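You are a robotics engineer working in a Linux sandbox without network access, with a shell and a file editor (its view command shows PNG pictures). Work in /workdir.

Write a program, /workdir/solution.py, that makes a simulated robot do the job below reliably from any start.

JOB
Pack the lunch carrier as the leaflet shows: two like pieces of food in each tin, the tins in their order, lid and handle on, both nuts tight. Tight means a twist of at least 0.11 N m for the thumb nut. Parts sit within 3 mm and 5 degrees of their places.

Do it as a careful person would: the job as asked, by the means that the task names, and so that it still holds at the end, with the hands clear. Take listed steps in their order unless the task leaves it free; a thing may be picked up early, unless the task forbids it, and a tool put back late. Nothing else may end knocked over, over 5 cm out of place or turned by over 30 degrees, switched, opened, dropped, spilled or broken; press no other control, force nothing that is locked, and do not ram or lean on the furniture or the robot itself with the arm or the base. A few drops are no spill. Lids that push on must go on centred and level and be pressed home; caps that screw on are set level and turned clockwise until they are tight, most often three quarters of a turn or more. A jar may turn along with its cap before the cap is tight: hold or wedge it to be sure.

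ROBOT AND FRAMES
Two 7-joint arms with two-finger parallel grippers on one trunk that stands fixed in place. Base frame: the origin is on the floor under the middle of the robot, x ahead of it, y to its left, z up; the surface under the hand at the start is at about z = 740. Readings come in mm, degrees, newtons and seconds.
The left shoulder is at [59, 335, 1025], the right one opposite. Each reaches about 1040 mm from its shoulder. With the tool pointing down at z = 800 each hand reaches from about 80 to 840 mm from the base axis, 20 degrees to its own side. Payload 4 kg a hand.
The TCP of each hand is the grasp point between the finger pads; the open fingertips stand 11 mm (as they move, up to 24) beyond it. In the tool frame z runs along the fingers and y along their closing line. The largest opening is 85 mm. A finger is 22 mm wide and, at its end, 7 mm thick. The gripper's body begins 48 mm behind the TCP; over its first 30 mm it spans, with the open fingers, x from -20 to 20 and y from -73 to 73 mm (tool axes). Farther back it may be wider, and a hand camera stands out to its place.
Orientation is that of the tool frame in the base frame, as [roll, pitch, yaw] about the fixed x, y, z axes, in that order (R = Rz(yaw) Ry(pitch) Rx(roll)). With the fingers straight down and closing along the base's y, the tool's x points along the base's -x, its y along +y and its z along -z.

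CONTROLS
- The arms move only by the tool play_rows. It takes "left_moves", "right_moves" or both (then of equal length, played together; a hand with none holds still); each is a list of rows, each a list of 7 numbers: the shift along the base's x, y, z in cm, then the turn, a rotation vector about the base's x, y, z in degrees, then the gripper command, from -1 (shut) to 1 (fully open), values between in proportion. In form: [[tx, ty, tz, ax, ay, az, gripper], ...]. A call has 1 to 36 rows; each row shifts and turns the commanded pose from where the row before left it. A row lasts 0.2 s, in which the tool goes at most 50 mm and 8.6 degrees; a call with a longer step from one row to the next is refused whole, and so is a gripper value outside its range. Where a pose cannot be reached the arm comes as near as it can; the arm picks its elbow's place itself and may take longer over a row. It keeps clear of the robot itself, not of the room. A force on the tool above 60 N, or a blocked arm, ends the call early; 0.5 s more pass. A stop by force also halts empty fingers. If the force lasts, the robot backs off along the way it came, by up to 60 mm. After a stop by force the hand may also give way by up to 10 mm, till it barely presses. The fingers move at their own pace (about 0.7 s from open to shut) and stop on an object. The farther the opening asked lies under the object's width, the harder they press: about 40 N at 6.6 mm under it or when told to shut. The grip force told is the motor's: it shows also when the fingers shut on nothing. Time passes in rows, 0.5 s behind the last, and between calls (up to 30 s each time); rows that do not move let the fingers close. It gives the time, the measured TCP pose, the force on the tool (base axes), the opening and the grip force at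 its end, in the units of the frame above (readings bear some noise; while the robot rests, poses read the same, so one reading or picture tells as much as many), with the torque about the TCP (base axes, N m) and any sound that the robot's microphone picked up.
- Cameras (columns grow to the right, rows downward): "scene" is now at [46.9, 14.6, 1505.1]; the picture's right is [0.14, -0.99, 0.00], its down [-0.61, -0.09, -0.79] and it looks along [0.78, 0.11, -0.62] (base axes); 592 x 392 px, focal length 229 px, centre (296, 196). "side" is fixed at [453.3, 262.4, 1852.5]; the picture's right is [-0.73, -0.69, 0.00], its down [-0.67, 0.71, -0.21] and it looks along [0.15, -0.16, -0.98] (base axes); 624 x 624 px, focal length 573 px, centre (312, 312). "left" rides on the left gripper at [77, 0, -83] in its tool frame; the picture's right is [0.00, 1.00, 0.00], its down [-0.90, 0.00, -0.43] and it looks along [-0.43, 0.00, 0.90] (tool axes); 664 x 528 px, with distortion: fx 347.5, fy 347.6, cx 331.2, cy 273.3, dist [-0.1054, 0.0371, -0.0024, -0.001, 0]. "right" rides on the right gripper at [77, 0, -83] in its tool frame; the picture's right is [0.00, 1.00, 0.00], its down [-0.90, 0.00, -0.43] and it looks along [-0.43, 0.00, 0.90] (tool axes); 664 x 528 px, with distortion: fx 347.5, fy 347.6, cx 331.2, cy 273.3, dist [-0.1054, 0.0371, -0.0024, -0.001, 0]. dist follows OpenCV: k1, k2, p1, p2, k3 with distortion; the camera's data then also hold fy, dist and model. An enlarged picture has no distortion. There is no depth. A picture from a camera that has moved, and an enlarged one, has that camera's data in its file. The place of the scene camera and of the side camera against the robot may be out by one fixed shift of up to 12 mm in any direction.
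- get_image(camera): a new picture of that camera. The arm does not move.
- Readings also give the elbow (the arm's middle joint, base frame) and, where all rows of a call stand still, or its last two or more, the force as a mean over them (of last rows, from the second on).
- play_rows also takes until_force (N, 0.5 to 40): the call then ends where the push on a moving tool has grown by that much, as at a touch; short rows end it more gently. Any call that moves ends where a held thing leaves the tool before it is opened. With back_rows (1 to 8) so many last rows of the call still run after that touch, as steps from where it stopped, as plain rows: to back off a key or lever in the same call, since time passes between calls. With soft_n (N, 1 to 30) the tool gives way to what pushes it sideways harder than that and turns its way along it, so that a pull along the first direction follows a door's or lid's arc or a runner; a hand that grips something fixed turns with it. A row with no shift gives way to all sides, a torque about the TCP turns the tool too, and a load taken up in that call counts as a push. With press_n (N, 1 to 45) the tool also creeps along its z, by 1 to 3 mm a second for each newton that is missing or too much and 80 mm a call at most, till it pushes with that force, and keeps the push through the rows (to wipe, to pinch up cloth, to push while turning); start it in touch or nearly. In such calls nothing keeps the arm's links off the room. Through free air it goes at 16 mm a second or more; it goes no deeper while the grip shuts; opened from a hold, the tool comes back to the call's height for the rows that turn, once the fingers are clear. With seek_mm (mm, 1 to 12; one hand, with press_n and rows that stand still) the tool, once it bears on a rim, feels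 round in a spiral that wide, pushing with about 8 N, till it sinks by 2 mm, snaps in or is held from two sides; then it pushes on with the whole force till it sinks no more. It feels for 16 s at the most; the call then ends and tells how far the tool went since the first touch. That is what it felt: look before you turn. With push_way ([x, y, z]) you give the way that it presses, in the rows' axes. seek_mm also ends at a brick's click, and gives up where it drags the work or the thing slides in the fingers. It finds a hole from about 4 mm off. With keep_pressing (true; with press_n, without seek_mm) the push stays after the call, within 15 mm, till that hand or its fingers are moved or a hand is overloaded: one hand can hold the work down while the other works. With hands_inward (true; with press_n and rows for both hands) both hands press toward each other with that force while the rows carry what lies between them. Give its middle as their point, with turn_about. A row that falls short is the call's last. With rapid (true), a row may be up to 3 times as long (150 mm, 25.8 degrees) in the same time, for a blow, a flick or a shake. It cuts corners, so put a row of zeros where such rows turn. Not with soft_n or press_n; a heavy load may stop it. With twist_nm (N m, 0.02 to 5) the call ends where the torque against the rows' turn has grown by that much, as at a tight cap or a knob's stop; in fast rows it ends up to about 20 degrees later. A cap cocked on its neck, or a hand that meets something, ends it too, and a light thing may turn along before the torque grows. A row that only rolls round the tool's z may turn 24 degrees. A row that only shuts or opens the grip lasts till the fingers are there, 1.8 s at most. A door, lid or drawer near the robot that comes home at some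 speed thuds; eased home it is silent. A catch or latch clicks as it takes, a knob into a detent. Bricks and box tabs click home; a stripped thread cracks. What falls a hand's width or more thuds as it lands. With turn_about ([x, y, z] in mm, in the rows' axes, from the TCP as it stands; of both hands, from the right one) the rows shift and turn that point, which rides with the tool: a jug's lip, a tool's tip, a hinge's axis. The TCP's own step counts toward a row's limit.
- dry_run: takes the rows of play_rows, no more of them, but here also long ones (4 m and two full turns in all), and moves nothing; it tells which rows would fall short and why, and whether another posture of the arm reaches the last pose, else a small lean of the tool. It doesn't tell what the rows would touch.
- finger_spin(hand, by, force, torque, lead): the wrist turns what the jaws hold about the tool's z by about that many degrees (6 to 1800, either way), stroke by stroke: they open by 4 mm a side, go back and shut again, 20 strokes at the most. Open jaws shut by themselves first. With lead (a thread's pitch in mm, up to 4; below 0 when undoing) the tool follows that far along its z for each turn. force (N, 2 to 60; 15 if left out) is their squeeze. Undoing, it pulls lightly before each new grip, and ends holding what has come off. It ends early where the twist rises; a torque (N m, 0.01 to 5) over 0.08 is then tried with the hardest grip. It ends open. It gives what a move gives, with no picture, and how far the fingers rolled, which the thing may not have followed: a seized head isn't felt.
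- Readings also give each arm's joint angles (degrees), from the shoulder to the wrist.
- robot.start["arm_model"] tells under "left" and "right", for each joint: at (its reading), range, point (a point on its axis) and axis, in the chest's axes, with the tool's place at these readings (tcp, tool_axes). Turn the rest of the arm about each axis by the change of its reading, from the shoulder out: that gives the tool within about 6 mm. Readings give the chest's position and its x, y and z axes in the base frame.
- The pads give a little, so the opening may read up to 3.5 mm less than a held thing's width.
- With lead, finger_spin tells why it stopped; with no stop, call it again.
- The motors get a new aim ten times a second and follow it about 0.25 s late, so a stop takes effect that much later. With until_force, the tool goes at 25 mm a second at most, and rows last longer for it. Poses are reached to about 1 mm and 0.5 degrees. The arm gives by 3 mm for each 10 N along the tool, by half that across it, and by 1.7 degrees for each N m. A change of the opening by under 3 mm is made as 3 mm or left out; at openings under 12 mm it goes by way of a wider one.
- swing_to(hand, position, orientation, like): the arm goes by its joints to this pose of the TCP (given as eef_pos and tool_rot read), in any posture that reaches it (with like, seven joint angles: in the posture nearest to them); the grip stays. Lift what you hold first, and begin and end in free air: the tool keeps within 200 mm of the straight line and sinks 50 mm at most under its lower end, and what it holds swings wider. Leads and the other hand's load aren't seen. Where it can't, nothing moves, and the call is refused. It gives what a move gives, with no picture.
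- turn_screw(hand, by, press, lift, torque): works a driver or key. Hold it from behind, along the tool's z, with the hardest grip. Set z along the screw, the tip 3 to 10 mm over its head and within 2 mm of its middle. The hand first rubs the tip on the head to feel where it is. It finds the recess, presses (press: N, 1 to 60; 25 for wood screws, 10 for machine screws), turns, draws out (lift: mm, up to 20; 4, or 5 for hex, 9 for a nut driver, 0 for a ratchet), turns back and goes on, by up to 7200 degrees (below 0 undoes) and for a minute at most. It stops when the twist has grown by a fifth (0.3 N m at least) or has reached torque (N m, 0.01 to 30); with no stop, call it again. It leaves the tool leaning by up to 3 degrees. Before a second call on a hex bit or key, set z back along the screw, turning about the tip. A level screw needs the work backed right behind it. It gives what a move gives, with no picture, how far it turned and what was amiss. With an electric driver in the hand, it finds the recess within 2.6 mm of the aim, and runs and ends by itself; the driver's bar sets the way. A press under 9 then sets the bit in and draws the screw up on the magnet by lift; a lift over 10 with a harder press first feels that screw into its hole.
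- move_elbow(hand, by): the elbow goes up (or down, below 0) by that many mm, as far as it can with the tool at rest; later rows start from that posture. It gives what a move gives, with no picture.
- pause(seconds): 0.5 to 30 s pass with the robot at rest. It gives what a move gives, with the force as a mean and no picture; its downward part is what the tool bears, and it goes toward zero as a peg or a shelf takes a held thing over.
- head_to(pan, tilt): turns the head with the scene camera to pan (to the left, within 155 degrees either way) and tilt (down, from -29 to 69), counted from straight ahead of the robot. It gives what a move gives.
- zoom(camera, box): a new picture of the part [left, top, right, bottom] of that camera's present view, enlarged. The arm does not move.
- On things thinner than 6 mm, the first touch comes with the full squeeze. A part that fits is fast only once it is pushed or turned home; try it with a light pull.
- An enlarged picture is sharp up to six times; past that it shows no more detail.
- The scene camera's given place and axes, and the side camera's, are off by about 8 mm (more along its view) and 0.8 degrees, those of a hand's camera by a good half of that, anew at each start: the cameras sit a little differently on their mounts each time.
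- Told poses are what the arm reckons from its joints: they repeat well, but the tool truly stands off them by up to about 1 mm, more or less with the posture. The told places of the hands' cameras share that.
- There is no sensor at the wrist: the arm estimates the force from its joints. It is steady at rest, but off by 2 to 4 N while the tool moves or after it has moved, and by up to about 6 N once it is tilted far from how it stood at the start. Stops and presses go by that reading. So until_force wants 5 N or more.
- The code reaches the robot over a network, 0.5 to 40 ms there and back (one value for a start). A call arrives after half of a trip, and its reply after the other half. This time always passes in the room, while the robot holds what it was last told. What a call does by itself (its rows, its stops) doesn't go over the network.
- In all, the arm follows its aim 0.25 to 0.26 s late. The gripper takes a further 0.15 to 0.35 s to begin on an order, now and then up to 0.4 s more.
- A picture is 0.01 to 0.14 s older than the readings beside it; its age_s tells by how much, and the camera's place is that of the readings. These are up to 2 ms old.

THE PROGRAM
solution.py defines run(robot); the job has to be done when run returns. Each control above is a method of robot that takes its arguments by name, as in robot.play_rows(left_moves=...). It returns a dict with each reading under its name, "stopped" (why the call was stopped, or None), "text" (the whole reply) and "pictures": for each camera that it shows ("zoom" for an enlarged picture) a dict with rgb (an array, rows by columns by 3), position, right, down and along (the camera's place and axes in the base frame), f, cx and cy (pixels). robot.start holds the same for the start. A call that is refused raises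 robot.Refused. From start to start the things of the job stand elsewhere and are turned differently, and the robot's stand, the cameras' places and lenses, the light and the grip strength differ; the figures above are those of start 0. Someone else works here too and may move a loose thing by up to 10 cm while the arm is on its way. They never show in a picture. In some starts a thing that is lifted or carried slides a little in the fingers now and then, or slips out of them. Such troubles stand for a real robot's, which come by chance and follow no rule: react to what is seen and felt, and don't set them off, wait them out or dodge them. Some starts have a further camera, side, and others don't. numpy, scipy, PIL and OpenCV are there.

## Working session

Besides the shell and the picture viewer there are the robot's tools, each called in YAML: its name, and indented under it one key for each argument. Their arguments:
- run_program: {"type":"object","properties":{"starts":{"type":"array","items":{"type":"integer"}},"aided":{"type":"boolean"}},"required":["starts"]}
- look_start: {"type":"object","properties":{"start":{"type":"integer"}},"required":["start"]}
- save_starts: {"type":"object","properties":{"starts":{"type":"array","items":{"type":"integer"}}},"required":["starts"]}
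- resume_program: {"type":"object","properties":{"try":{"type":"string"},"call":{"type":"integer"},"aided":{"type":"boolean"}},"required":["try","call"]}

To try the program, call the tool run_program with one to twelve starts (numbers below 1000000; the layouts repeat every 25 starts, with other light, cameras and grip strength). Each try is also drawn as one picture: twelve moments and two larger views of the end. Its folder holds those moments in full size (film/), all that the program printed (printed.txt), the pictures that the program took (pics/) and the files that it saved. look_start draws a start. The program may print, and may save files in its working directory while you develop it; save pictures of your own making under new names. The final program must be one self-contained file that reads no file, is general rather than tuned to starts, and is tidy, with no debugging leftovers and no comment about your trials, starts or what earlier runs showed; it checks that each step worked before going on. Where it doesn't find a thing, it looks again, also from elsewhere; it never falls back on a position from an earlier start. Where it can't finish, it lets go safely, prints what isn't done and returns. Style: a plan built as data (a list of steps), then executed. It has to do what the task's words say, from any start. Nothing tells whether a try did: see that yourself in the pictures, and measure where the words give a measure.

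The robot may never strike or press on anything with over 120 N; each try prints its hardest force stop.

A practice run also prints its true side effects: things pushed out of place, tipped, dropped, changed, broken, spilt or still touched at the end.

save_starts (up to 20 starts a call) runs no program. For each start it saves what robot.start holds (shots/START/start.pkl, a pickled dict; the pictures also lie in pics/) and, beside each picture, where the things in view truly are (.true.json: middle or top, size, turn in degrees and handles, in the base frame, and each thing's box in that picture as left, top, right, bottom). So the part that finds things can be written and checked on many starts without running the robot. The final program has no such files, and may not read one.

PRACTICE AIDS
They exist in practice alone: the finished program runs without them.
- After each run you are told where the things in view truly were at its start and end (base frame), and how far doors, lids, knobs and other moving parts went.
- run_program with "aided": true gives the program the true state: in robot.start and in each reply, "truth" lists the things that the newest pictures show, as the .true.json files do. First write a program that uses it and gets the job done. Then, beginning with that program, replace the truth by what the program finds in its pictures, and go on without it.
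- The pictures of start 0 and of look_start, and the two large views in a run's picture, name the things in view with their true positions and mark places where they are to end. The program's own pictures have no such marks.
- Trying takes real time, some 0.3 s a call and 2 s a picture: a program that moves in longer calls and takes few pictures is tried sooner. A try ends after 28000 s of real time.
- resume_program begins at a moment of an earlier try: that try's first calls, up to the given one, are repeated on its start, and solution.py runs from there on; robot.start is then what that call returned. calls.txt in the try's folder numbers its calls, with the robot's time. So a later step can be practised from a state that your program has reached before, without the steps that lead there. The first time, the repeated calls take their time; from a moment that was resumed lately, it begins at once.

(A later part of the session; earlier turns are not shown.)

```bash
cd /workdir && cat src/p7*
```

```text
# ---------------------------------------------------------------------------------- the job

PARKING = {"left": pointing((430, 480, 1020), 180), "right": pointing((450, -380, 1020), 180)}
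SURVEY_STOPS = {"left": (570, 350, 130), "right": (-290, -60)}
SURVEY_STANCES = ((510, 1060, 35), (590, 1020, 20), (440, 1040, 40))  # x, z and tilt
LOOKOUTS = ((0, 70), (0, -70), (80, 0), (-80, 0))
HOVER = 7
LEAST_HOLD = 0.7
NUDGES = ((0, 0), (0, 0), (1.3, 0), (-1.3, 0), (0, 1.3), (0, -1.3))
NUT_SEAT, NUT_ON_ROD, NUT_GRIP, PITCH = 135, 141, 27.5, 1
RUN_DOWN = 360 * (NUT_ON_ROD - NUT_SEAT - 0.6) / PITCH  # the turn that leaves a nut just loose
HALF_STROKE = 40
TIGHT_SQUEEZE = 17
TIGHT_TWIST = 0.2  # N m; well over the 0.11 asked for, as the arm's reading is coarse


class Packer:
    """The robot at its bench; its steps can be begun again after any trouble."""

    def __init__(self, robot):
        link = Link(robot)
        self.arms = self.turner, self.helper = Arm(link, "left"), Arm(link, "right")
        self.bench = Bench()
        self.dice = np.random.default_rng(0)  # so that a second attempt differs from the first

    # Moving and looking

    def use(self, arm):
        """Sends the other arm out of this one's way."""
        for other in self.arms:
            if other is not arm:
                self.park(other)
        arm.is_parked = False

    def park(self, arm):
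        if not arm.is_parked:
            arm.travel(PARKING[arm.side])
            arm.is_parked = True

    def reset(self, arm):
        """Parks an empty hand with its arm in an easy posture."""
        arm.move(*arm.ladder(arm.tool, TRAVEL_HEIGHT + 30))
        arm.swing(PARKING[arm.side])
        arm.is_parked = True

    def circle(self, arm, point, height):
        """Slanting views of a point from all round, with the hand at this height."""
        self.use(arm)
        views, outward = [], bearing(point - arm.shoulder)
        tool = arm.tool if arm.load else pointing(point, outward + 180, 20)
        distance = 0.36 * (height + 80 - point[2])
        for shift in carried(spin(outward + 45), spot(0, distance)[::4]):
            arm.travel(overlook(arm, tool, point + shift, height), height)
            views.append(self.look(arm))
        return views

    def scan(self, arm, x, z, tilt):
        """Views of this arm's side of the table; they also calibrate its camera."""
        self.use(arm)
        snapshots = []
        arm.opening = FULL_OPENING
        for y in SURVEY_STOPS[arm.side]:
            arm.move(pointing((x, y, z), 180, tilt))
            snapshots.append(arm.snap())
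            arm.set_jaws(FULL_OPENING - arm.opening)
            snapshots.append(arm.snap())
        arm.calibrate(snapshots)
        return [arm.view(snapshot) for snapshot in snapshots]

    def overview(self, stance):
        for arm in self.arms:
            self.reset(arm)
        return [view for arm in self.arms[::-1] for view in self.scan(arm, *stance)]

    def survey(self):
        """Finds everything on the table, from other stances if the first does not do."""
        for stance in SURVEY_STANCES:
            missing = self.bench.take_stock(self.overview(stance))
            if not missing:
                return
        raise Trouble(f"not seen: {', '.join(missing)}")

    def look(self, arm):
        """A view past the fingers and their load, which also tells how the load lies in them."""
        view, thing = arm.view(), arm.load
        if thing is None:
            return view
        kind = thing.kind
        frame, quality = fit(kind.shape, [view], view.tool @ inv(arm.anchor), kind.play)
        slipped = best_of(kind.shape, [view], kind.slips(view.tool, arm.anchor), 0.7)
        slipped, merit = fit(kind.shape, [view], slipped, kind.play, FINE)
        if merit > quality + (0.12 if kind is NUT else 0.03):  # a nut looks alike in many poses
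            frame, quality, arm.anchor = slipped, merit, inv(slipped) @ view.tool
        is_felt = arm.reading("finger_force") > LEAST_HOLD and abs(arm.gap - kind.jaws.width) < 2.8
        if not (is_felt or kind in FOODS and quality > 0.45):
            thing.frame, thing.is_lost, arm.load = levelled(frame, TABLE), True, None
            thing.losses += 1
            raise Trouble(f"the {thing.name} is not in the hand")
        thing.frame, arm.grip, arm.sureness = frame, inv(frame) @ view.tool, quality
        return view.cover(thing.hulls())

    def seek(self, arm, thing):
        """Looks for a thing round about its last place, and then over the whole table."""
        views = self.circle(arm, place_of(thing.frame), TRAVEL_HEIGHT + 20)
        if self.bench.follow(thing, views, 240):
            return
        if arm.load or not self.bench.follow(thing, views + self.overview(SURVEY_STANCES[0]), 1000):
            raise Trouble(f"the {thing.name} is not to be seen")

    def nearest_arm(self, thing):
        return min(self.arms, key=lambda arm: apart(pose(arm.shoulder), thing.frame))

    def find(self, arm, thing, view):
        """Measures a thing and its neighbours; tells whether it was where it was expected."""
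        bench, expected = self.bench, thing.frame
        if not bench.follow(thing, [view]):
            self.seek(arm, thing)
            return False
        for other in bench.loose:
            rim = carried(other.frame, spot(other.kind.ring[1], other.kind.radius + 5))
            if (other not in (thing, arm.load) and not other.is_lost
                    and apart(other.frame, thing.frame) < 260
                    and view.shows(view.project(rim)).all()):
                bench.follow(other, [view])
        turn = 0 if thing.kind.is_round else wrap(yaw_of(thing.frame) - yaw_of(expected))
        return apart(thing.frame, expected) < 10 and abs(turn) < 8

    # Taking

    def approach(self, thing, choose):
        """Brings a hand just over a thing; `choose` gives the cost, arm, grip and tool pose.

        Returns the arm and the tool pose in which it is to shut.
        """
        bench = self.bench
        body = bench.carrier if thing in bench.seats else thing
        for _ in range(4):
            cost, arm, grip, tool = choose()
            if not np.isfinite(cost):
                raise Trouble(f"no hand can take the {thing.name}")
            self.use(arm)
            arm.rise()
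            arm.opening = thing.kind.jaws.opening
            arm.travel(overlook(arm, tool, place_of(thing.frame), TRAVEL_HEIGHT))
            planned, far = levelled(thing.frame), arm.view()
            if not self.find(arm, body, far):
                continue
            if thing.kind.is_round:
                planned = pose(place_of(planned)) @ spin(yaw_of(tool @ inv(grip)))
                thing.frame = pose(place_of(thing.frame)) @ spin(yaw_of(planned))
            hold = inv(planned) @ tool
            arm.travel(raised(thing.frame @ hold, 45))
            near = arm.view()
            if bench.confirm(body, [near]) and bench.confirm(body, [far, near]):
                return arm, thing.frame @ hold
        raise Trouble(f"the {thing.name} does not stay in one place")

    def grasp(self, arm, thing, tool):
        """Goes down to the tool pose, shuts the fingers and checks what lies between them."""
        kind = thing.kind
        if kind in FOODS:
            arm.move(raised(tool, 8))
            arm.feel(raised(tool, -14), force=5, step=2.5)
            lift = arm.tool[2, 3] + 3.8 - 0.06 * tilt_of(tool) - tool[2, 3]
            if not -6 < lift < 3:
                raise Trouble(f"the fingers did not find the floor by the {thing.name}")
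            arm.move(raised(tool, lift))
        elif arm.feel(tool, force=7) and not arm.is_at(tool):
            raise Trouble(f"the fingers met something by the {thing.name}")
        self.close_on(arm, thing, kind.jaws)

    def close_on(self, arm, thing, jaws):
        for tighter in [0.6 * min(max(thing.losses - 1, 0), 3)] if jaws.is_soft else (0, 0.9, 1.8):
            force = arm.squeeze(max(jaws.squeeze - tighter, 0))
            if (force > LEAST_HOLD or jaws.is_soft) and abs(arm.gap - jaws.width) < 2.8:
                return
            arm.set_jaws(jaws.opening)
        raise Trouble(f"the fingers did not close on the {thing.name}")

    def turn_up(self, thing):
        """Turns a fallen thing toward upright by tilting the hand; if that fails, it goes back."""
        arm, jaws, pick, put = choose_turn(self.arms, self.bench, thing, self.dice)
        self.reset(arm)
        self.use(arm)
        arm.opening = jaws.opening
        arm.travel(raised(pick, 40))
        if arm.feel(pick, force=7) and not arm.is_at(pick):
            raise Trouble(f"the fingers met something by the {thing.name}")
        self.close_on(arm, thing, jaws)
        grip = inv(thing.frame) @ arm.tool
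        for tool, height in ((put, 12), (pick, 40)):
            with suppress(Trouble):
                arm.travel(raised(tool, height))
                arm.feel(tool, force=6)
                break
        thing.frame = arm.tool @ inv(grip)
        arm.set_jaws(jaws.opening)
        self.reset(arm)

    def retrieve(self, thing):
        """Finds a thing that is lost and stands it up if it has fallen over."""
        bench = self.bench
        for _ in range(5):
            self.seek(self.nearest_arm(thing), thing)
            if not thing.kind.fall:
                return
            thing.is_lost = True
            height = max([thing.frame[2, 3] + thing.kind.height + 90]
                         + [other.frame[2, 3] + other.kind.height + 45 for other in bench.others()
                            if apart(other.frame, thing.frame) < 330])
            views = self.circle(self.nearest_arm(thing), place_of(thing.frame), height)
            if not bench.follow(thing, views, 70):
                raise Trouble(f"the {thing.name} is not to be seen from near by")
            if slant_of(thing.frame) < 15:
                return
            thing.is_lost = True
            self.turn_up(thing)
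        raise Trouble(f"the {thing.name} does not stand up")

    def take(self, thing, goal):
        """Picks a thing up in a way that suits its goal, and returns the arm."""
        if thing.is_lost:
            self.retrieve(thing)
        arm, tool = self.approach(thing, lambda: choose_grasp(self.arms, self.bench, thing, goal))
        self.grasp(arm, thing, tool)
        grip = inv(thing.frame) @ arm.tool
        if thing.kind.is_round:
            grip = pose((0, -grip[1, 3], 0)) @ grip
        arm.load, arm.grip, arm.anchor = thing, grip, grip
        arm.move(raised(arm.tool, 25), step=9)
        return arm

    # Putting

    def let_go(self, arm):
        thing = arm.load
        thing.frame, arm.load = arm.tool @ inv(arm.grip), None
        arm.set_jaws(thing.kind.jaws.release)

    def carrying_height(self, arm):
        """The tool's height at which its load passes over everything."""
        return self.bench.top() + 18 + arm.grip[2, 3]

    def set_down(self, arm, goal):
        """Stands the load at a free place."""
        thing = arm.load
        self.look(arm)
        cost, tool = way_down(arm, self.bench, thing, arm.grip, goal)
        if not np.isfinite(cost):
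            raise Trouble(f"the {thing.name} cannot be set down")
        rest = tool @ inv(arm.grip)
        arm.travel(raised(tool, 20), self.carrying_height(arm))
        self.look(arm)
        arm.feel(raised(rest @ arm.grip, 0.5 if thing.kind in FOODS else -2), force=6, step=3)
        self.let_go(arm)
        thing.frame = levelled(thing.frame, goal[2, 3])

    def put_aside(self, arm):
        """Stands the load on the table near its arm."""
        self.set_down(arm, handy_places(self.bench, arm.load, arm)[0])

    def guide(self, kind, seat):
        """The edges of the carrier that a part of this kind has to be fitted to."""
        shape = self.bench.carrier_kind().shape

        def near_rod(eye):
            edges = shape(eye)
            return edges[norm(edges[:, :2] - seat[:2, 3], axis=1) < 14]

        return {NUT: near_rod, TIN: self.bench.rods_shape, HANDLE: self.bench.rods_shape}.get(kind, shape)

    def bring(self, arm, seat):
        """Carries the load to the carrier; returns its seated pose on that and a view of it."""
        bench, thing, carrier = self.bench, arm.load, self.bench.carrier
        view = self.look(arm)
        for _ in range(3):
            goal = carrier.frame @ seat
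            cost, tool = way_down(arm, bench, thing, arm.grip, goal)
            if not np.isfinite(cost):
                break
            rest = inv(carrier.frame) @ tool @ inv(arm.grip)
            above = raised(tool, self.carrying_height(arm) - tool[2, 3])
            eye = place_of(inv(carrier.frame) @ above @ arm.mount)
            edges = [carried(carrier.frame, shape(eye)[:, :3])
                     for shape in (self.guide(thing.kind, seat), bench.carrier_kind().shape)]
            enough = 0.5 if thing.kind in FOODS else 1
            arm.travel(vantage(arm, view, above, *edges, enough), above[2, 3])
            view = self.look(arm)
            if arm.sureness < 0.5 and thing.kind not in FOODS:
                break
            if self.find(arm, carrier, view):
                return rest, view
        self.put_aside(arm)
        raise Trouble(f"the {thing.name} cannot be brought to its place as it is held")

    def aim(self, arm, rest, entry, far):
        """Holds the load just over where it enters and measures it against the carrier."""
        bench, kind, carrier = self.bench, arm.load.kind, self.bench.carrier
        hover = raised(carrier.frame @ rest @ arm.grip, entry + HOVER + 5 * (kind is NUT))
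        arm.travel(hover, max(arm.tool[2, 3], hover[2, 3]))
        views = [far, self.look(arm)]
        if not bench.confirm(carrier, views):
            raise Trouble("the carrier has been moved")
        spread = (1, 1, FIXED, FIXED, FIXED, FIXED if kind is NUT else 2)
        frame, quality = settle(self.guide(kind, rest), views, carrier.frame, spread)
        if quality > 0.35:
            bench.note(carrier, frame)

    def sound(self, arm, goal, entry):
        """Feels how low a nut hangs in the fingers, by setting its rim on the rod's tip."""
        tool = raised(goal @ arm.grip, entry) @ pose((0, 5.5, 0))
        arm.move(raised(tool, HOVER + 5))
        if not arm.feel(raised(tool, -9), force=7, step=2):
            raise Trouble("the nut did not meet the rod")
        sag = arm.tool[2, 3] + 1 - tool[2, 3]
        sight = place_of(arm.tool @ inv(arm.grip)) - place_of(arm.tool @ arm.mount)
        arm.anchor = inv(pose(-sag * sight / sight[2]) @ arm.tool @ inv(arm.grip)) @ arm.tool
        arm.move(raised(arm.tool, 4))
        self.look(arm)

    def lower(self, arm, goal, entry):
        """Feels the load down from over its entry; tells whether it has reached its goal."""
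        thing, tool = arm.load, goal @ arm.grip
        if thing.kind in FOODS:
            arm.move(raised(tool, entry))
            for _ in range(2):
                if arm.tool[2, 3] > tool[2, 3] + 3:
                    arm.feel(raised(tool, 1), force=6)
            return arm.tool[2, 3] < tool[2, 3] + 10
        force = 6 if thing.kind is TIN else 9
        arm.move(raised(tool, entry + 4))
        arm.feel(raised(tool, max(entry - 10, -3)), force=force, step=2)
        self.look(arm)
        height = thing.frame[2, 3] - goal[2, 3]
        if height < entry - 3 and tilt_of(thing.frame) < 3 and entry > 10:
            arm.feel(raised(arm.tool, -height - 2), force=force + 2, step=5)
            self.look(arm)
            height = thing.frame[2, 3] - goal[2, 3]
        return height < 2.5 and tilt_of(thing.frame) < 4

    def sits(self, thing, seat, views):
        """Whether the views show a part at its seat, or as near to it as it is to be got."""
        bench, kind = self.bench, thing.kind
        guess = levelled(thing.frame, (bench.carrier.frame @ seat)[2, 3])
        frame, quality = settle(kind.shape, views, guess, kind.standing)
        if kind not in FOODS:
            frame, quality = fit(kind.shape, views, frame, (2, 2, 2, 2, 2, kind.standing[5]))
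        bench.seats[thing] = seat
        is_seen = bench.confirm(bench.carrier, views) and quality > 0.45
        error = inv(thing.frame) @ frame
        tolerance = 8 if kind in FOODS and thing.placings > 2 else 2.5
        if is_seen and norm(place_of(error)) < tolerance and tilt_of(error) < 2.5:
            return True
        del bench.seats[thing]
        thing.frame, thing.is_lost = frame if is_seen else guess, not is_seen
        return False

    def inspect(self, arm, thing, seat):
        """Looks whether a part that has been let go sits at its seat, and notes it as packed."""
        thing.placings, thing.wound = thing.placings + 1, 0
        arm.move(raised(arm.tool, 45))
        views, height = [arm.view()], self.bench.top() + 75
        for x, y in ((0, 0), *LOOKOUTS[:2]):
            point = place_of(thing.frame) + (0.6 * x, 0.6 * y, 0)
            arm.travel(overlook(arm, arm.tool, point, height), height)
            views.append(arm.view())
            if self.sits(thing, seat, views):
                return
        raise Trouble(f"the {thing.name} does not sit right")

    # Steps

    def pack(self, name, seat):
        """Brings a loose part of this name to its seat on the carrier."""
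        bench = self.bench
        arm = next((arm for arm in self.arms if arm.load), None)
        if arm is None:
            goal = bench.carrier.frame @ seat
            thing = min((thing for thing in bench.loose if thing.name == name),
                        key=lambda thing: (not thing.is_lost, apart(thing.frame, goal)))
            arm = self.take(thing, goal)
        thing = arm.load
        entry = {TIN: ROD_TOP - EAR_UNDERSIDE - seat[2, 3], HANDLE: ROD_TOP - seat[2, 3],
                 NUT: ROD_TOP - seat[2, 3], LID: LID_SPIGOT}.get(thing.kind, TIN_HEIGHT - TIN_FLOOR)
        for number, (x, y) in enumerate(NUDGES):
            if number < 3:
                rest, far = self.bring(arm, seat)
            self.aim(arm, rest, entry, far)
            if thing.kind is NUT and number < 3:
                self.sound(arm, bench.carrier.frame @ rest, entry)
            nudge = pose(arm.tool[:3, :3] @ (x, y, 0) * (1, 1, 0))
            if self.lower(arm, nudge @ bench.carrier.frame @ rest, entry):
                self.let_go(arm)
                self.inspect(arm, thing, seat)
                return
        self.put_aside(arm)
        raise Trouble(f"the {thing.name} does not go in")

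    def draw_near(self):
        """Slides the carrier by its tin to where both hands can work on it."""
        bench, carrier = self.bench, self.bench.carrier
        target = work_spot(bench, self.turner, self.helper)
        for nut in [thing for thing in bench.loose if thing.kind is NUT]:
            holder = next((arm for arm in self.arms if arm.load is nut), None)
            if holder or nut.is_lost or is_in_the_way([nut.frame], carrier.frame, target)[0]:
                goal = place_aside(bench, nut, target, self.turner)
                self.set_down(holder or self.take(nut, goal), goal)
        for is_last in [False] * 4 + [True]:
            skew = wrap(yaw_of(target) - yaw_of(carrier.frame), 180)
            if apart(carrier.frame, target) < 12 and abs(skew) < 8:
                return
            if is_last:
                raise Trouble("the carrier does not come along")
            self.slide(target)

    def slide(self, target):
        bench, carrier, tin = self.bench, self.bench.carrier, self.bench.packed(TIN)[-1]
        arm, tool = self.approach(tin, lambda: choose_slide(self.arms, bench, tin, target))
        self.grasp(arm, tin, tool)
        arm.feel(*raised(slide_tools(arm, bench, tool, target), 2), force=25, step=8)
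        arm.move(raised(arm.tool, tool[2, 3] - arm.tool[2, 3]))
        bench.note(carrier, levelled(arm.tool @ inv(tool) @ carrier.frame, carrier.frame[2, 3]))
        arm.set_jaws(TIN.jaws.release)
        arm.travel(overlook(arm, arm.tool, place_of(carrier.frame), TRAVEL_HEIGHT))
        self.find(arm, carrier, arm.view())

    # Nuts

    def stroke(self, nut):
        """The first and last tool pose of a clockwise stroke that keeps clear of the handle."""
        arm = self.turner
        outward = bearing(place_of(nut.frame) - place_of(self.bench.carrier.frame))
        angles = outward + np.arange(HALF_STROKE, -HALF_STROKE - 1, -2)
        tools = pointing(place_of(nut.frame) + (0, 0, NUT_GRIP), angles)
        able = (np.abs(arm.twist(tools) - 180) < TWIST_SPAN + 8) & (arm.overreach(tools) < 0)
        if able.sum() < 15:
            raise Trouble("the nut is out of reach")
        return tools[able][[0, -1]]

    def gauge(self, nut, height=0):
        """Looks from both ends of the stroke; returns how far the nut stands over its seat."""
        arm, bench, carrier = self.turner, self.bench, self.bench.carrier
        shape, views = bench.carrier_kind().shape, []
        for end in (1, 0):
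            tool = raised(self.stroke(nut)[end], height)
            if not arm.is_at(tool):
                arm.move(tool, turn=20)
            views.append(arm.view())
            top, quality = settle(nut_shape, views, nut.frame, (5, 5, 1, FIXED, FIXED, FIXED))
            guess = pose((place_of(top) - place_of(nut.frame)) * (1, 1, 0)) @ carrier.frame
            turns = turned(guess, np.outer(np.arange(-30, 5), (0, 0, 1)), place_of(top))
            frame, merit = fit(shape, views, best_of(shape, views, turns, 0.8),
                               (1, 1, 1, FIXED, FIXED, 2))
            if min(quality, merit) < 0.4:
                raise Trouble("the nut is not where it was")
            bench.seats[nut] = inv(frame) @ top
            bench.note(carrier, frame)
        return nut.frame[2, 3] - TABLE - NUT_SEAT

    def reach_for(self, nut):
        """Puts the open fingers round a nut; returns how far that stands over its seat."""
        arm, carrier = self.turner, self.bench.carrier
        self.use(arm)
        arm.rise()
        arm.opening = NUT.jaws.release
        middle = place_of(raised(carrier.frame, NUT_SEAT))
        arm.travel(overlook(arm, self.stroke(nut)[1], middle, TRAVEL_HEIGHT + 20))
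        self.find(arm, carrier, arm.view())
        arm.travel(raised(self.stroke(nut)[1], 30))
        gap = self.gauge(nut, 30)
        if arm.feel(self.stroke(nut)[0], force=7):
            raise Trouble("the fingers met something by the nut")
        return gap

    def turn(self, nut, squeeze, is_near, balks):
        """One stroke. `balks` counts how often in a row the twist has ended the turning."""
        arm, (first, last) = self.turner, self.stroke(nut)
        if norm(place_of(first) - place_of(arm.tool)) > 0.8:
            arm.move(first)
        arm.set_jaws(squeeze)
        if abs(arm.gap - NUT.jaws.width) > 2.5:
            raise Trouble("the fingers did not close on the nut")
        while balks < 3 and (left := wrap(yaw_of(arm.tool) - yaw_of(last))) > 8:
            yaw = yaw_of(arm.tool)
            rows = arm.rows([raised(last, -PITCH * left / 360)], 1, 5 if is_near else 14)
            has_balked = arm.play(rows, twist_nm=TIGHT_TWIST * (1 if is_near else 2))
            progress = wrap(yaw - yaw_of(arm.tool))
            nut.wound += progress
            balks = (balks if progress < 25 else 0) + bool(has_balked)
            if not has_balked:
                break
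        arm.set_jaws(NUT.jaws.release)
        return balks

    def nut_on(self, side):
        return next(nut for nut in self.bench.packed(NUT) if self.bench.seats[nut][0, 3] * side > 0)

    def run_down(self, side):
        """Turns a nut down to just over its seat."""
        nut = self.nut_on(side)
        gap, balks = self.reach_for(nut), 0
        for _ in range(40):
            if gap < 0.3 or gap < 2 and (nut.wound > RUN_DOWN or balks >= 3):
                return
            if balks >= 3:
                raise Trouble("the nut is stuck above its seat")
            balks = self.turn(nut, NUT.jaws.squeeze, gap < 1.8 or balks > 0, balks)
            gap = self.gauge(nut)
        raise Trouble("the nut does not run down")

    def tighten(self):
        """Gives the nuts a stroke each in turn, until three strokes running end at a tight one."""
        tight = 0
        for side in SIDES * 7:
            nut = self.nut_on(side)
            self.reach_for(nut)
            balks = self.turn(nut, TIGHT_SQUEEZE, True, 0)
            tight = tight + 1 if self.gauge(nut) < 2 and balks >= 3 else 0
            if tight == 3:
                return
        raise Trouble("the nuts do not come tight")

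    # Clearing up

    def finish(self):
        for arm in self.arms:
            self.park(arm)

    def recover(self):
        """Brings the hands up and finds out what they still hold."""
        for arm in self.arms:
            if arm.load:
                arm.move(*arm.ladder(arm.tool, self.carrying_height(arm)))
                with suppress(Trouble):
                    self.look(arm)
            if not (arm.load or arm.is_parked):
                if arm.reading("finger_force") > LEAST_HOLD:
                    arm.set_jaws(min(arm.gap + 10, FULL_OPENING))
                self.reset(arm)

    def retire(self):
        """Puts down what is held and takes the hands away."""
        with suppress(Trouble):
            self.recover()
        for arm in self.arms:
            with suppress(Trouble):
                if arm.load:
                    self.use(arm)
                    self.put_aside(arm)
                self.park(arm)


@dataclass(frozen=True)
class Step:
    title: str
    action: Callable
    arguments: tuple = ()


def packing(name, x=0, y=0, z=0):
    return Step(f"pack the {name}", Packer.pack, (name, pose((x, y, z))))


def filling(food, tier):
    height = FRAME_TOP + TIN_HEIGHT * tier + TIN_FLOOR
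    return [packing(food, y=29 * side, z=height) for side in SIDES]


PLAN = [
    Step("find the parts", Packer.survey),
    packing("green tin", z=FRAME_TOP),
    Step("draw the carrier near", Packer.draw_near),
    *filling("vine leaf", 0),
    packing("red tin", z=FRAME_TOP + TIN_HEIGHT),
    *filling("kibbeh", 1),
    packing("yellow tin", z=FRAME_TOP + 2 * TIN_HEIGHT),
    *filling("biscuit", 2),
    packing("lid", z=121),
    packing("handle", z=131),
    packing("nut", x=ROD_X, z=NUT_ON_ROD),
    Step("run the first nut down", Packer.run_down, (1,)),
    packing("nut", x=-ROD_X, z=NUT_ON_ROD),
    Step("run the second nut down", Packer.run_down, (-1,)),
    Step("tighten both nuts", Packer.tighten),
    Step("take the hands away", Packer.finish),
]
ATTEMPTS = 8


def run(robot):
    packer = Packer(robot)
    for number, step in enumerate(PLAN):
        for attempt in range(ATTEMPTS):
            try:
                if attempt:
                    packer.recover()
                step.action(packer, *step.arguments)
                break
            except Trouble as trouble:
                print(f"{step.title}: {trouble}")
        else:
            packer.retire()
            print("Not done: " + "; ".join(step.title for step in PLAN[number:]))
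            return
    print("The lunch carrier is packed.")
```

```bash
cd /workdir && cat src/p6*; sed -n 118,142p src/p5*
```

```text
# ---------------------------------------------------------------------------------- planning

TIN_LEANS = grid(roll=(0, -5, 5, -10, 10, -14, 14))
FOOD_LEANS = np.array([raised(pose(turn=turn), -0.35 * norm(turn)) for turn in
                       [(0, 0, 0), *spot(0, 5)[::2], *spot(0, 10)]])
TURNING_TILTS = (-45, -35, -25, -12, 0, 15, 30, 45, 55, 62, 70)


def leaning(tools, leans, depth):
    """Each tool pose with each lean about the point that lies `depth` beyond its TCP."""
    pivot = pose((0, 0, depth))
    return (tools[:, None] @ pivot @ leans @ inv(pivot)).reshape(-1, 4, 4)


def strain(arm, tools, gap, obstacles, rise):
    """How awkward it is to come down to each tool pose, straight over the last `rise` mm.

    It is infinite where the arm does not reach or the hand would touch something.
    """
    over = np.maximum(arm.overreach(tools), arm.overreach(raised(tools, rise)))
    twist = np.abs(arm.twist(tools) - 180)
    able = (over < 0) & (twist < TWIST_SPAN)
    room = np.zeros(len(tools))
    if able.any():
        near = obstacles[norm(obstacles[:, :2] - place_of(tools)[:, :2].mean(0), axis=1) < 330]
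        near = np.vstack([near, (0, 0, 0, 0)])
        room[able] = np.min([clearance(arm.within_reach(raised(tools[able], height)), gap, near)
                             for height in (0, 60, 120)], axis=0)
    backward = np.maximum(-tools[:, 2, 0], 0)
    cost = (0.1 * np.maximum(over + 30, 0) + 0.4 * np.maximum(over + 12, 0)
            + 0.1 * np.maximum(twist - 100, 0) + 0.005 * twist
            + 0.8 * np.maximum(12 - room, 0) + 0.2 * tilt_of(tools) + 20 * backward)
    return np.where(able & (room > 1), cost, np.inf)


def way_in(arm, bench, thing, grip):
    """The cost and tool pose of the best way to take a thing with this grip."""
    kind, but, penalty = thing.kind, [thing], 0
    tools = levelled(thing.frame) @ kind.symmetries @ grip
    if kind is TIN:
        tools = leaning(tools, TIN_LEANS, 10)
        lift = place_of(tools @ inv(grip))[:, 2] - thing.frame[2, 3]
        penalty = np.where(lift > -0.1, 0.8 * lift, np.inf)
    elif kind in FOODS and bench.floor_under(thing.frame) > TABLE + PLATTER_FLOOR:
        along_divider = spin(yaw_of(bench.carrier.frame) + np.array([90, 270]))
        tools, but = pose(place_of(thing.frame)) @ along_divider @ grip, [thing, *bench.seats]
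    costs = penalty + strain(arm, tools, kind.jaws.opening, bench.obstacles(but), 45)
    return costs.min(), tools[np.argmin(costs)]


def way_down(arm, bench, thing, grip, goal):
    """The cost and tool pose of the best way to set a thing that is held so at its goal."""
    kind, but, rise = thing.kind, [thing], 40
    if kind in FOODS:
        tools = leaning(goal @ spin([90, 270]) @ grip, FOOD_LEANS, 24)
        but = [thing, *bench.seats]
    else:
        tools = goal @ kind.symmetries @ grip
    if kind is TIN:
        rise = TABLE + ROD_TOP - goal[2, 3]
    costs = strain(arm, tools, kind.jaws.release, bench.obstacles(but), rise)
    return costs.min(), tools[np.argmin(costs)]


def choose_grasp(arms, bench, thing, goal):
    """The cost, arm, grip and tool pose that suit both taking the thing and setting it down."""
    options = []
    for arm, grip in product(arms, thing.kind.grips):
        cost, tool = way_in(arm, bench, thing, grip)
        if np.isfinite(cost):
            cost += way_down(arm, bench, thing, grip, goal)[0] + 2 * arm.is_parked
        options.append((cost, arm, grip, tool))
    return min(options, key=lambda option: option[0])


def slide_path(start, end, count):
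    """Level poses from one carrier pose to another, or to each of many, the short way round."""
    share = np.linspace(0, 1, count).reshape(-1, *[1] * (end.ndim - 2))
    turn = wrap(yaw_of(end) - yaw_of(start), 180)
    places = place_of(start) + share[..., None] * (place_of(end) - place_of(start)) * (1, 1, 0)
    return pose(places) @ spin(yaw_of(start) + share * turn)


def room_for(kind, frames, points):
    """For each pose of a part, its distance from the nearest of these points in the ground plan."""
    plan = np.array(kind.solids)[:, :3]
    middles = carried(frames, plan * (1, 1, 0))[..., :2]
    return np.min(cKDTree(points[:, :2]).query(middles)[0] - plan[:, 2], axis=-1)


def is_in_the_way(nuts, start, spots):
    """Whether each nut would be swept by the carrier's slide or crowded by it afterward."""
    path = slide_path(start, spots, 12)
    return np.array([(room_for(FRAME, path, place_of(nut)[None]).min(axis=0) < 32)
                     | (room_for(FRAME, spots, place_of(nut)[None]) < 60) for nut in nuts])


def work_spot(bench, turner, helper):
    """Where the carrier is best packed: both arms reach it, and `turner` can turn both nuts."""
    here = levelled(bench.carrier.frame)
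    places = ground_plan((450, 800, -100, 480), here[2, 3], 12).reshape(-1, 3)
    across = bearing(places - turner.shoulder) + 90
    spots = np.vstack([here[None], *[pose(places) @ spin(across + more) for more in (-8, 0, 8)]])
    nuts = [thing for thing in bench.loose if thing.kind is NUT]
    fixed = bench.obstacles(but=[bench.carrier, *bench.seats, *nuts])
    path = slide_path(here, spots, 12)
    room = room_for(FRAME, path, fixed)
    over = np.max([turner.overreach(pointing(place_of(spots @ pose((ROD_X * side, 0, 215))), 0))
                   for side in SIDES], axis=0)
    skew = np.abs(wrap(yaw_of(spots) - bearing(place_of(spots) - turner.shoulder) - 90, 180))
    stretch = norm((place_of(spots) - helper.shoulder)[:, :2], axis=1)
    on_table = is_within(bench.extent, carried(spots, spot(0, 63))).all(axis=1)
    cost = (0.03 * apart(spots, here) + 0.3 * skew + 0.3 * np.maximum(over + 25, 0)
            + 0.25 * np.maximum(stretch - 690, 0) + 0.5 * np.maximum(50 - room[-1], 0)
            + 0.7 * np.maximum(25 - room.min(axis=0), 0) + 5 * (np.arange(len(spots)) > 0)
            + 3 * is_in_the_way([nut.frame for nut in nuts], here, spots).sum(axis=0))
    able = (over < 0) & (skew < 18) & on_table & (room.min(axis=0) >= min(8, room[0, 0] - 1))
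    if not able.any():
        raise Trouble("there is no free place for the carrier within reach")
    return spots[np.argmin(np.where(able, cost, np.inf))]


def free_places(bench, thing):
    """The poses at which a thing can stand on the table with room for a hand."""
    kind, obstacles = thing.kind, bench.obstacles(but=[thing])
    places = ground_plan(WORKSPACE, TABLE, 15).reshape(-1, 3)
    places = pose(places[(cKDTree(obstacles[:, :2]).query(places[:, :2])[0] > 65)
                         & is_within(bench.extent, places[:, None] + spot(0, 30)).all(axis=1)
                         & ~is_within(bench.platter, places)])
    places = (places[:, None] @ spin([0] if kind.is_round else range(0, 180, 15))).reshape(-1, 4, 4)
    places = places[room_for(kind, places, obstacles) > 12]
    if not len(places):
        raise Trouble(f"there is no free place for the {thing.name}")
    return places


def handy_places(bench, thing, arm):
    """The free places for a thing, those that are handiest for this arm first."""
    places = free_places(bench, thing)
    return places[np.argsort(apart(places, pose(arm.shoulder * (1, 0.6, 1) + (480, 0, 0))))]


def place_aside(bench, nut, spot_for_carrier, turner):
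    """A free place for a nut that is in the carrier's way."""
    places = free_places(bench, nut)
    over = turner.overreach(pointing(place_of(raised(places, 80)), 0))
    cost = (apart(places, nut.frame) + 3 * np.maximum(over + 20, 0)
            + 3 * np.maximum(170 - apart(places, spot_for_carrier), 0)
            + 1000 * is_in_the_way(places, bench.carrier.frame, spot_for_carrier))
    return places[np.argmin(cost)]


def headroom(tools, jaws):
    """For each tool pose, the height under which the hand does not reach."""
    corners = np.vstack([box_corners(box) for gap in (jaws.opening, jaws.width)
                         for box in gripper_boxes(gap)])
    return carried(tools, corners)[..., 2].min(axis=-1) - 1.5


def ways_to_lift(arm, bench, thing, axis):
    """The cost and tool pose of each way to take a fallen thing along this axis of it."""
    fall, floor = thing.kind.fall, bench.floor_under(thing.frame)
    jaws, line = fall.jaws[axis], thing.frame[:3, axis]
    waist = place_of(thing.frame @ pose((0, 0, fall.waist)))
    tilts, yaws, but = TURNING_TILTS, bearing(line) + np.array([90, 270]), [thing]
    if floor > TABLE + PLATTER_FLOOR and thing.kind in FOODS:
        tilts, yaws = [0], yaw_of(bench.carrier.frame) + np.array([90, 270])
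        but = [thing, *bench.seats]
    elif thing.kind.is_round and axis == 0:
        yaws = yaws[0] + np.arange(0, 360, 15)
    for tilt in tilts:
        tools = grips_at(waist, fingertip(jaws.width) - 7, [tilt], yaws)
        lift = max(floor - headroom(tools[0], jaws), 0)
        tools = raised(tools, lift)
        along = np.abs(tools[:, :3, 1] @ thing.frame[:3, 2])
        skew = 90 * (along if axis == 0 else np.sqrt(np.abs(1 - along ** 2)))
        costs = strain(arm, tools, jaws.opening, bench.obstacles(but), 40) + skew + lift
        yield from ((cost, tool) for cost, tool, amiss in zip(costs, tools, skew)
                    if np.isfinite(cost) and amiss < 36 and lift < 10)


def ways_to_drop(arm, bench, thing, jaws):
    """For each tilt of the hand, the cost and tool pose of the best way to put a thing down."""
    places = handy_places(bench, thing, arm)
    places = places[np.unique(np.geomspace(1, len(places), 60).astype(int)) - 1]
    places = (places[:, None] @ thing.kind.symmetries[::1 + thing.kind.is_round]).reshape(-1, 4, 4)
    distance = 0.03 * apart(places, places[0])
    for tilt in TURNING_TILTS:
        tools = places @ grips_at((0, 0, thing.kind.fall.waist), fingertip(jaws.width) - 7,
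                                  [tilt], [90])
        tools = raised(tools, max(TABLE - headroom(tools[0], jaws), 0))
        costs = distance + strain(arm, tools, jaws.opening, bench.obstacles([thing]), 40)
        yield costs.min(), tools[np.argmin(costs)]


def choose_turn(arms, bench, thing, dice):
    """The arm, jaws and tool poses to take a fallen thing and leave it as upright as can be."""
    fall, options = thing.kind.fall, []
    for arm, (axis, jaws) in product(arms, fall.jaws.items()):
        for (cost, pick), (more, put) in product(ways_to_lift(arm, bench, thing, axis),
                                                 ways_to_drop(arm, bench, thing, jaws)):
            rest = put @ inv(pick) @ thing.frame
            bottom = (rest @ pose((0, 0, fall.waist)))[2, 3] - fall.depth(rest)
            drop = max(bottom - headroom(put, jaws), 0)
            cost += more + max(slant_of(rest) - 6, 0) + 2 * drop + dice.uniform(0, 6)
            cost += 0 if thing.kind.is_round else 300 * abs(rest[2, 0])
            options.append((cost, arm, jaws, pick, raised(put, TABLE + drop - bottom)))
    cost, *choice = min(options, key=lambda option: option[0], default=[np.inf])
    if not np.isfinite(cost):
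        raise Trouble(f"no hand can turn the {thing.name} up")
    return choice


def slide_tools(arm, bench, tool, target):
    """The tool poses that draw the carrier toward its target, as far as the arm can go."""
    path = slide_path(bench.carrier.frame, target, 25)
    tools = path @ inv(path[0]) @ tool
    others = bench.obstacles(but=[bench.carrier, *bench.seats])
    able = ((arm.overreach(raised(tools, 45)) < 0) & (np.abs(arm.twist(tools) - 180) < TWIST_SPAN)
            & (clearance(tools, TIN.jaws.release, others) > 5))
    return tools[:np.argmin(np.append(able, False))]


def choose_slide(arms, bench, tin, target):
    """The cost, arm, grip and tool pose for drawing the carrier along by a tin's wall."""
    options = []
    for arm, grip in product(arms, TIN.grips):
        tool = levelled(tin.frame) @ grip
        count = len(slide_tools(arm, bench, tool, target))
        cost = strain(arm, tool[None], TIN.jaws.opening, bench.obstacles(but=[tin]), 45)[0]
        cost += 1.6 * (25 - count) + 2 * arm.is_parked
        options.append((cost if count > 1 else np.inf, arm, grip, tool))
    return min(options, key=lambda option: option[0])


def overlook(arm, tool, point, height):
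    """The hand turned as `tool`, at this height, with the point well in its camera's view."""
    sight, offset = tool[:3, :3] @ (-0.3, 0, 1), tool[:3, :3] @ place_of(NOMINAL_MOUNT)
    eye = point + sight * (height + offset[2] - point[2]) / sight[2]
    return arm.within_reach(pose(eye - offset - place_of(tool)) @ tool)


def vantage(arm, view, tool, needed, wanted, enough):
    """A pose level with `tool` from which a share of these points shows past what `view` covers."""
    tools = arm.within_reach(grid(*[np.arange(-135, 136, 15)] * 2) @ tool)
    merit = -0.0012 * apart(tools, tool)
    for points, weight in ((needed, 1), (wanted, 0.5)):
        margins = np.vstack([points + shift for shift in spot(0, 8)[::4]])
        shown = view.shows(view.project(carried(view.tool @ inv(tools), margins)))
        merit += weight * np.minimum(shown.mean(axis=1), enough)
    return tools[np.argmax(merit)]
              for size in ((14, 0, FRAME_TOP), (3, 0, ROD_TOP))]
HANDLE_JAWS, NUT_JAWS = Jaws(50, 0, 18.7, 45), Jaws(42, 20, 24, 33)

FRAME = Kind("frame", frame_shape, [(0, 0, 63, 0, FRAME_TOP), *FRAME_RODS], (62.5, 6, 0),
             spot(FRAME_TOP, 40), lambda red, green, blue: blue > 0.55 * red)
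TIN = Kind("tin", tin_shape, [(0, 0, TIN_RADIUS, 0, TIN_HEIGHT), *TIN_EARS], (57.1, 39, 0),
           grips=np.vstack([grips_at((0, 58.6 * side, 26), 10, (0, 8, 16, 24, -8, -16), (0, 180))
                            for side in SIDES]),
           play=(2, 1, 2, 2, 3, 2), jaws=Jaws(30, 0, 4.3, 20))
LID = Kind("lid", lid_shape, [(0, 0, 60, 0, LID_FACE), (0, 0, 11.2, LID_FACE, 29)],
           (60, LID_FACE, 0), spot(29, 5), lambda red, green, blue: red < 150, is_round=True,
           grips=grips_at((0, 0, 21), 17, (0, 10, 20, 28, 35), rise=0.06),
           play=(2, 0.4, 2, 0.5, 3, FIXED), jaws=Jaws(50, 0, 22.3, 45))
HANDLE = Kind("handle", handle_shape, HANDLE_GRIP + HANDLE_FEET, (12.55, HANDLE_FOOT, ROD_X),
              grips=grips_at((0, 0, BAR_HEIGHT), 8, (0, 8, 16, 24, -8, -16), (0,),
                             (0, 8, 16, 24, -8, -16, -24)),
              play=(3, 1, 2, 2, 3, 1.5), jaws=HANDLE_JAWS,
              fall=Fall({0: handle_shape, 94: handle_side_shape}, [(14.85, 0), (10.7, 62)],
                        BAR_HEIGHT, {0: Jaws(85, 60, 72, 85), 2: HANDLE_JAWS}))
NUT = Kind("nut", nut_shape, [(0, 0, 12.5, 0, NUT_HEIGHT)], (NUT_RADIUS, NUT_HEIGHT, 0),
           spot(NUT_HEIGHT, 8), lambda red, green, blue: red > 80 and blue < green,
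           is_round=True, grips=grips_at((0, 0, 10), 16.5, (22, 28, 35), rise=0.12),
           play=(1.5, 0.4, 1, FIXED, 1, FIXED), jaws=NUT_JAWS,
           fall=Fall({0: nut_shape, 90: nut_side_shape, 180: nut_base_shape},
                     [(7.5, 0), (11.7, NUT_COLLAR), (11.7, NUT_HEIGHT)], 10,
```

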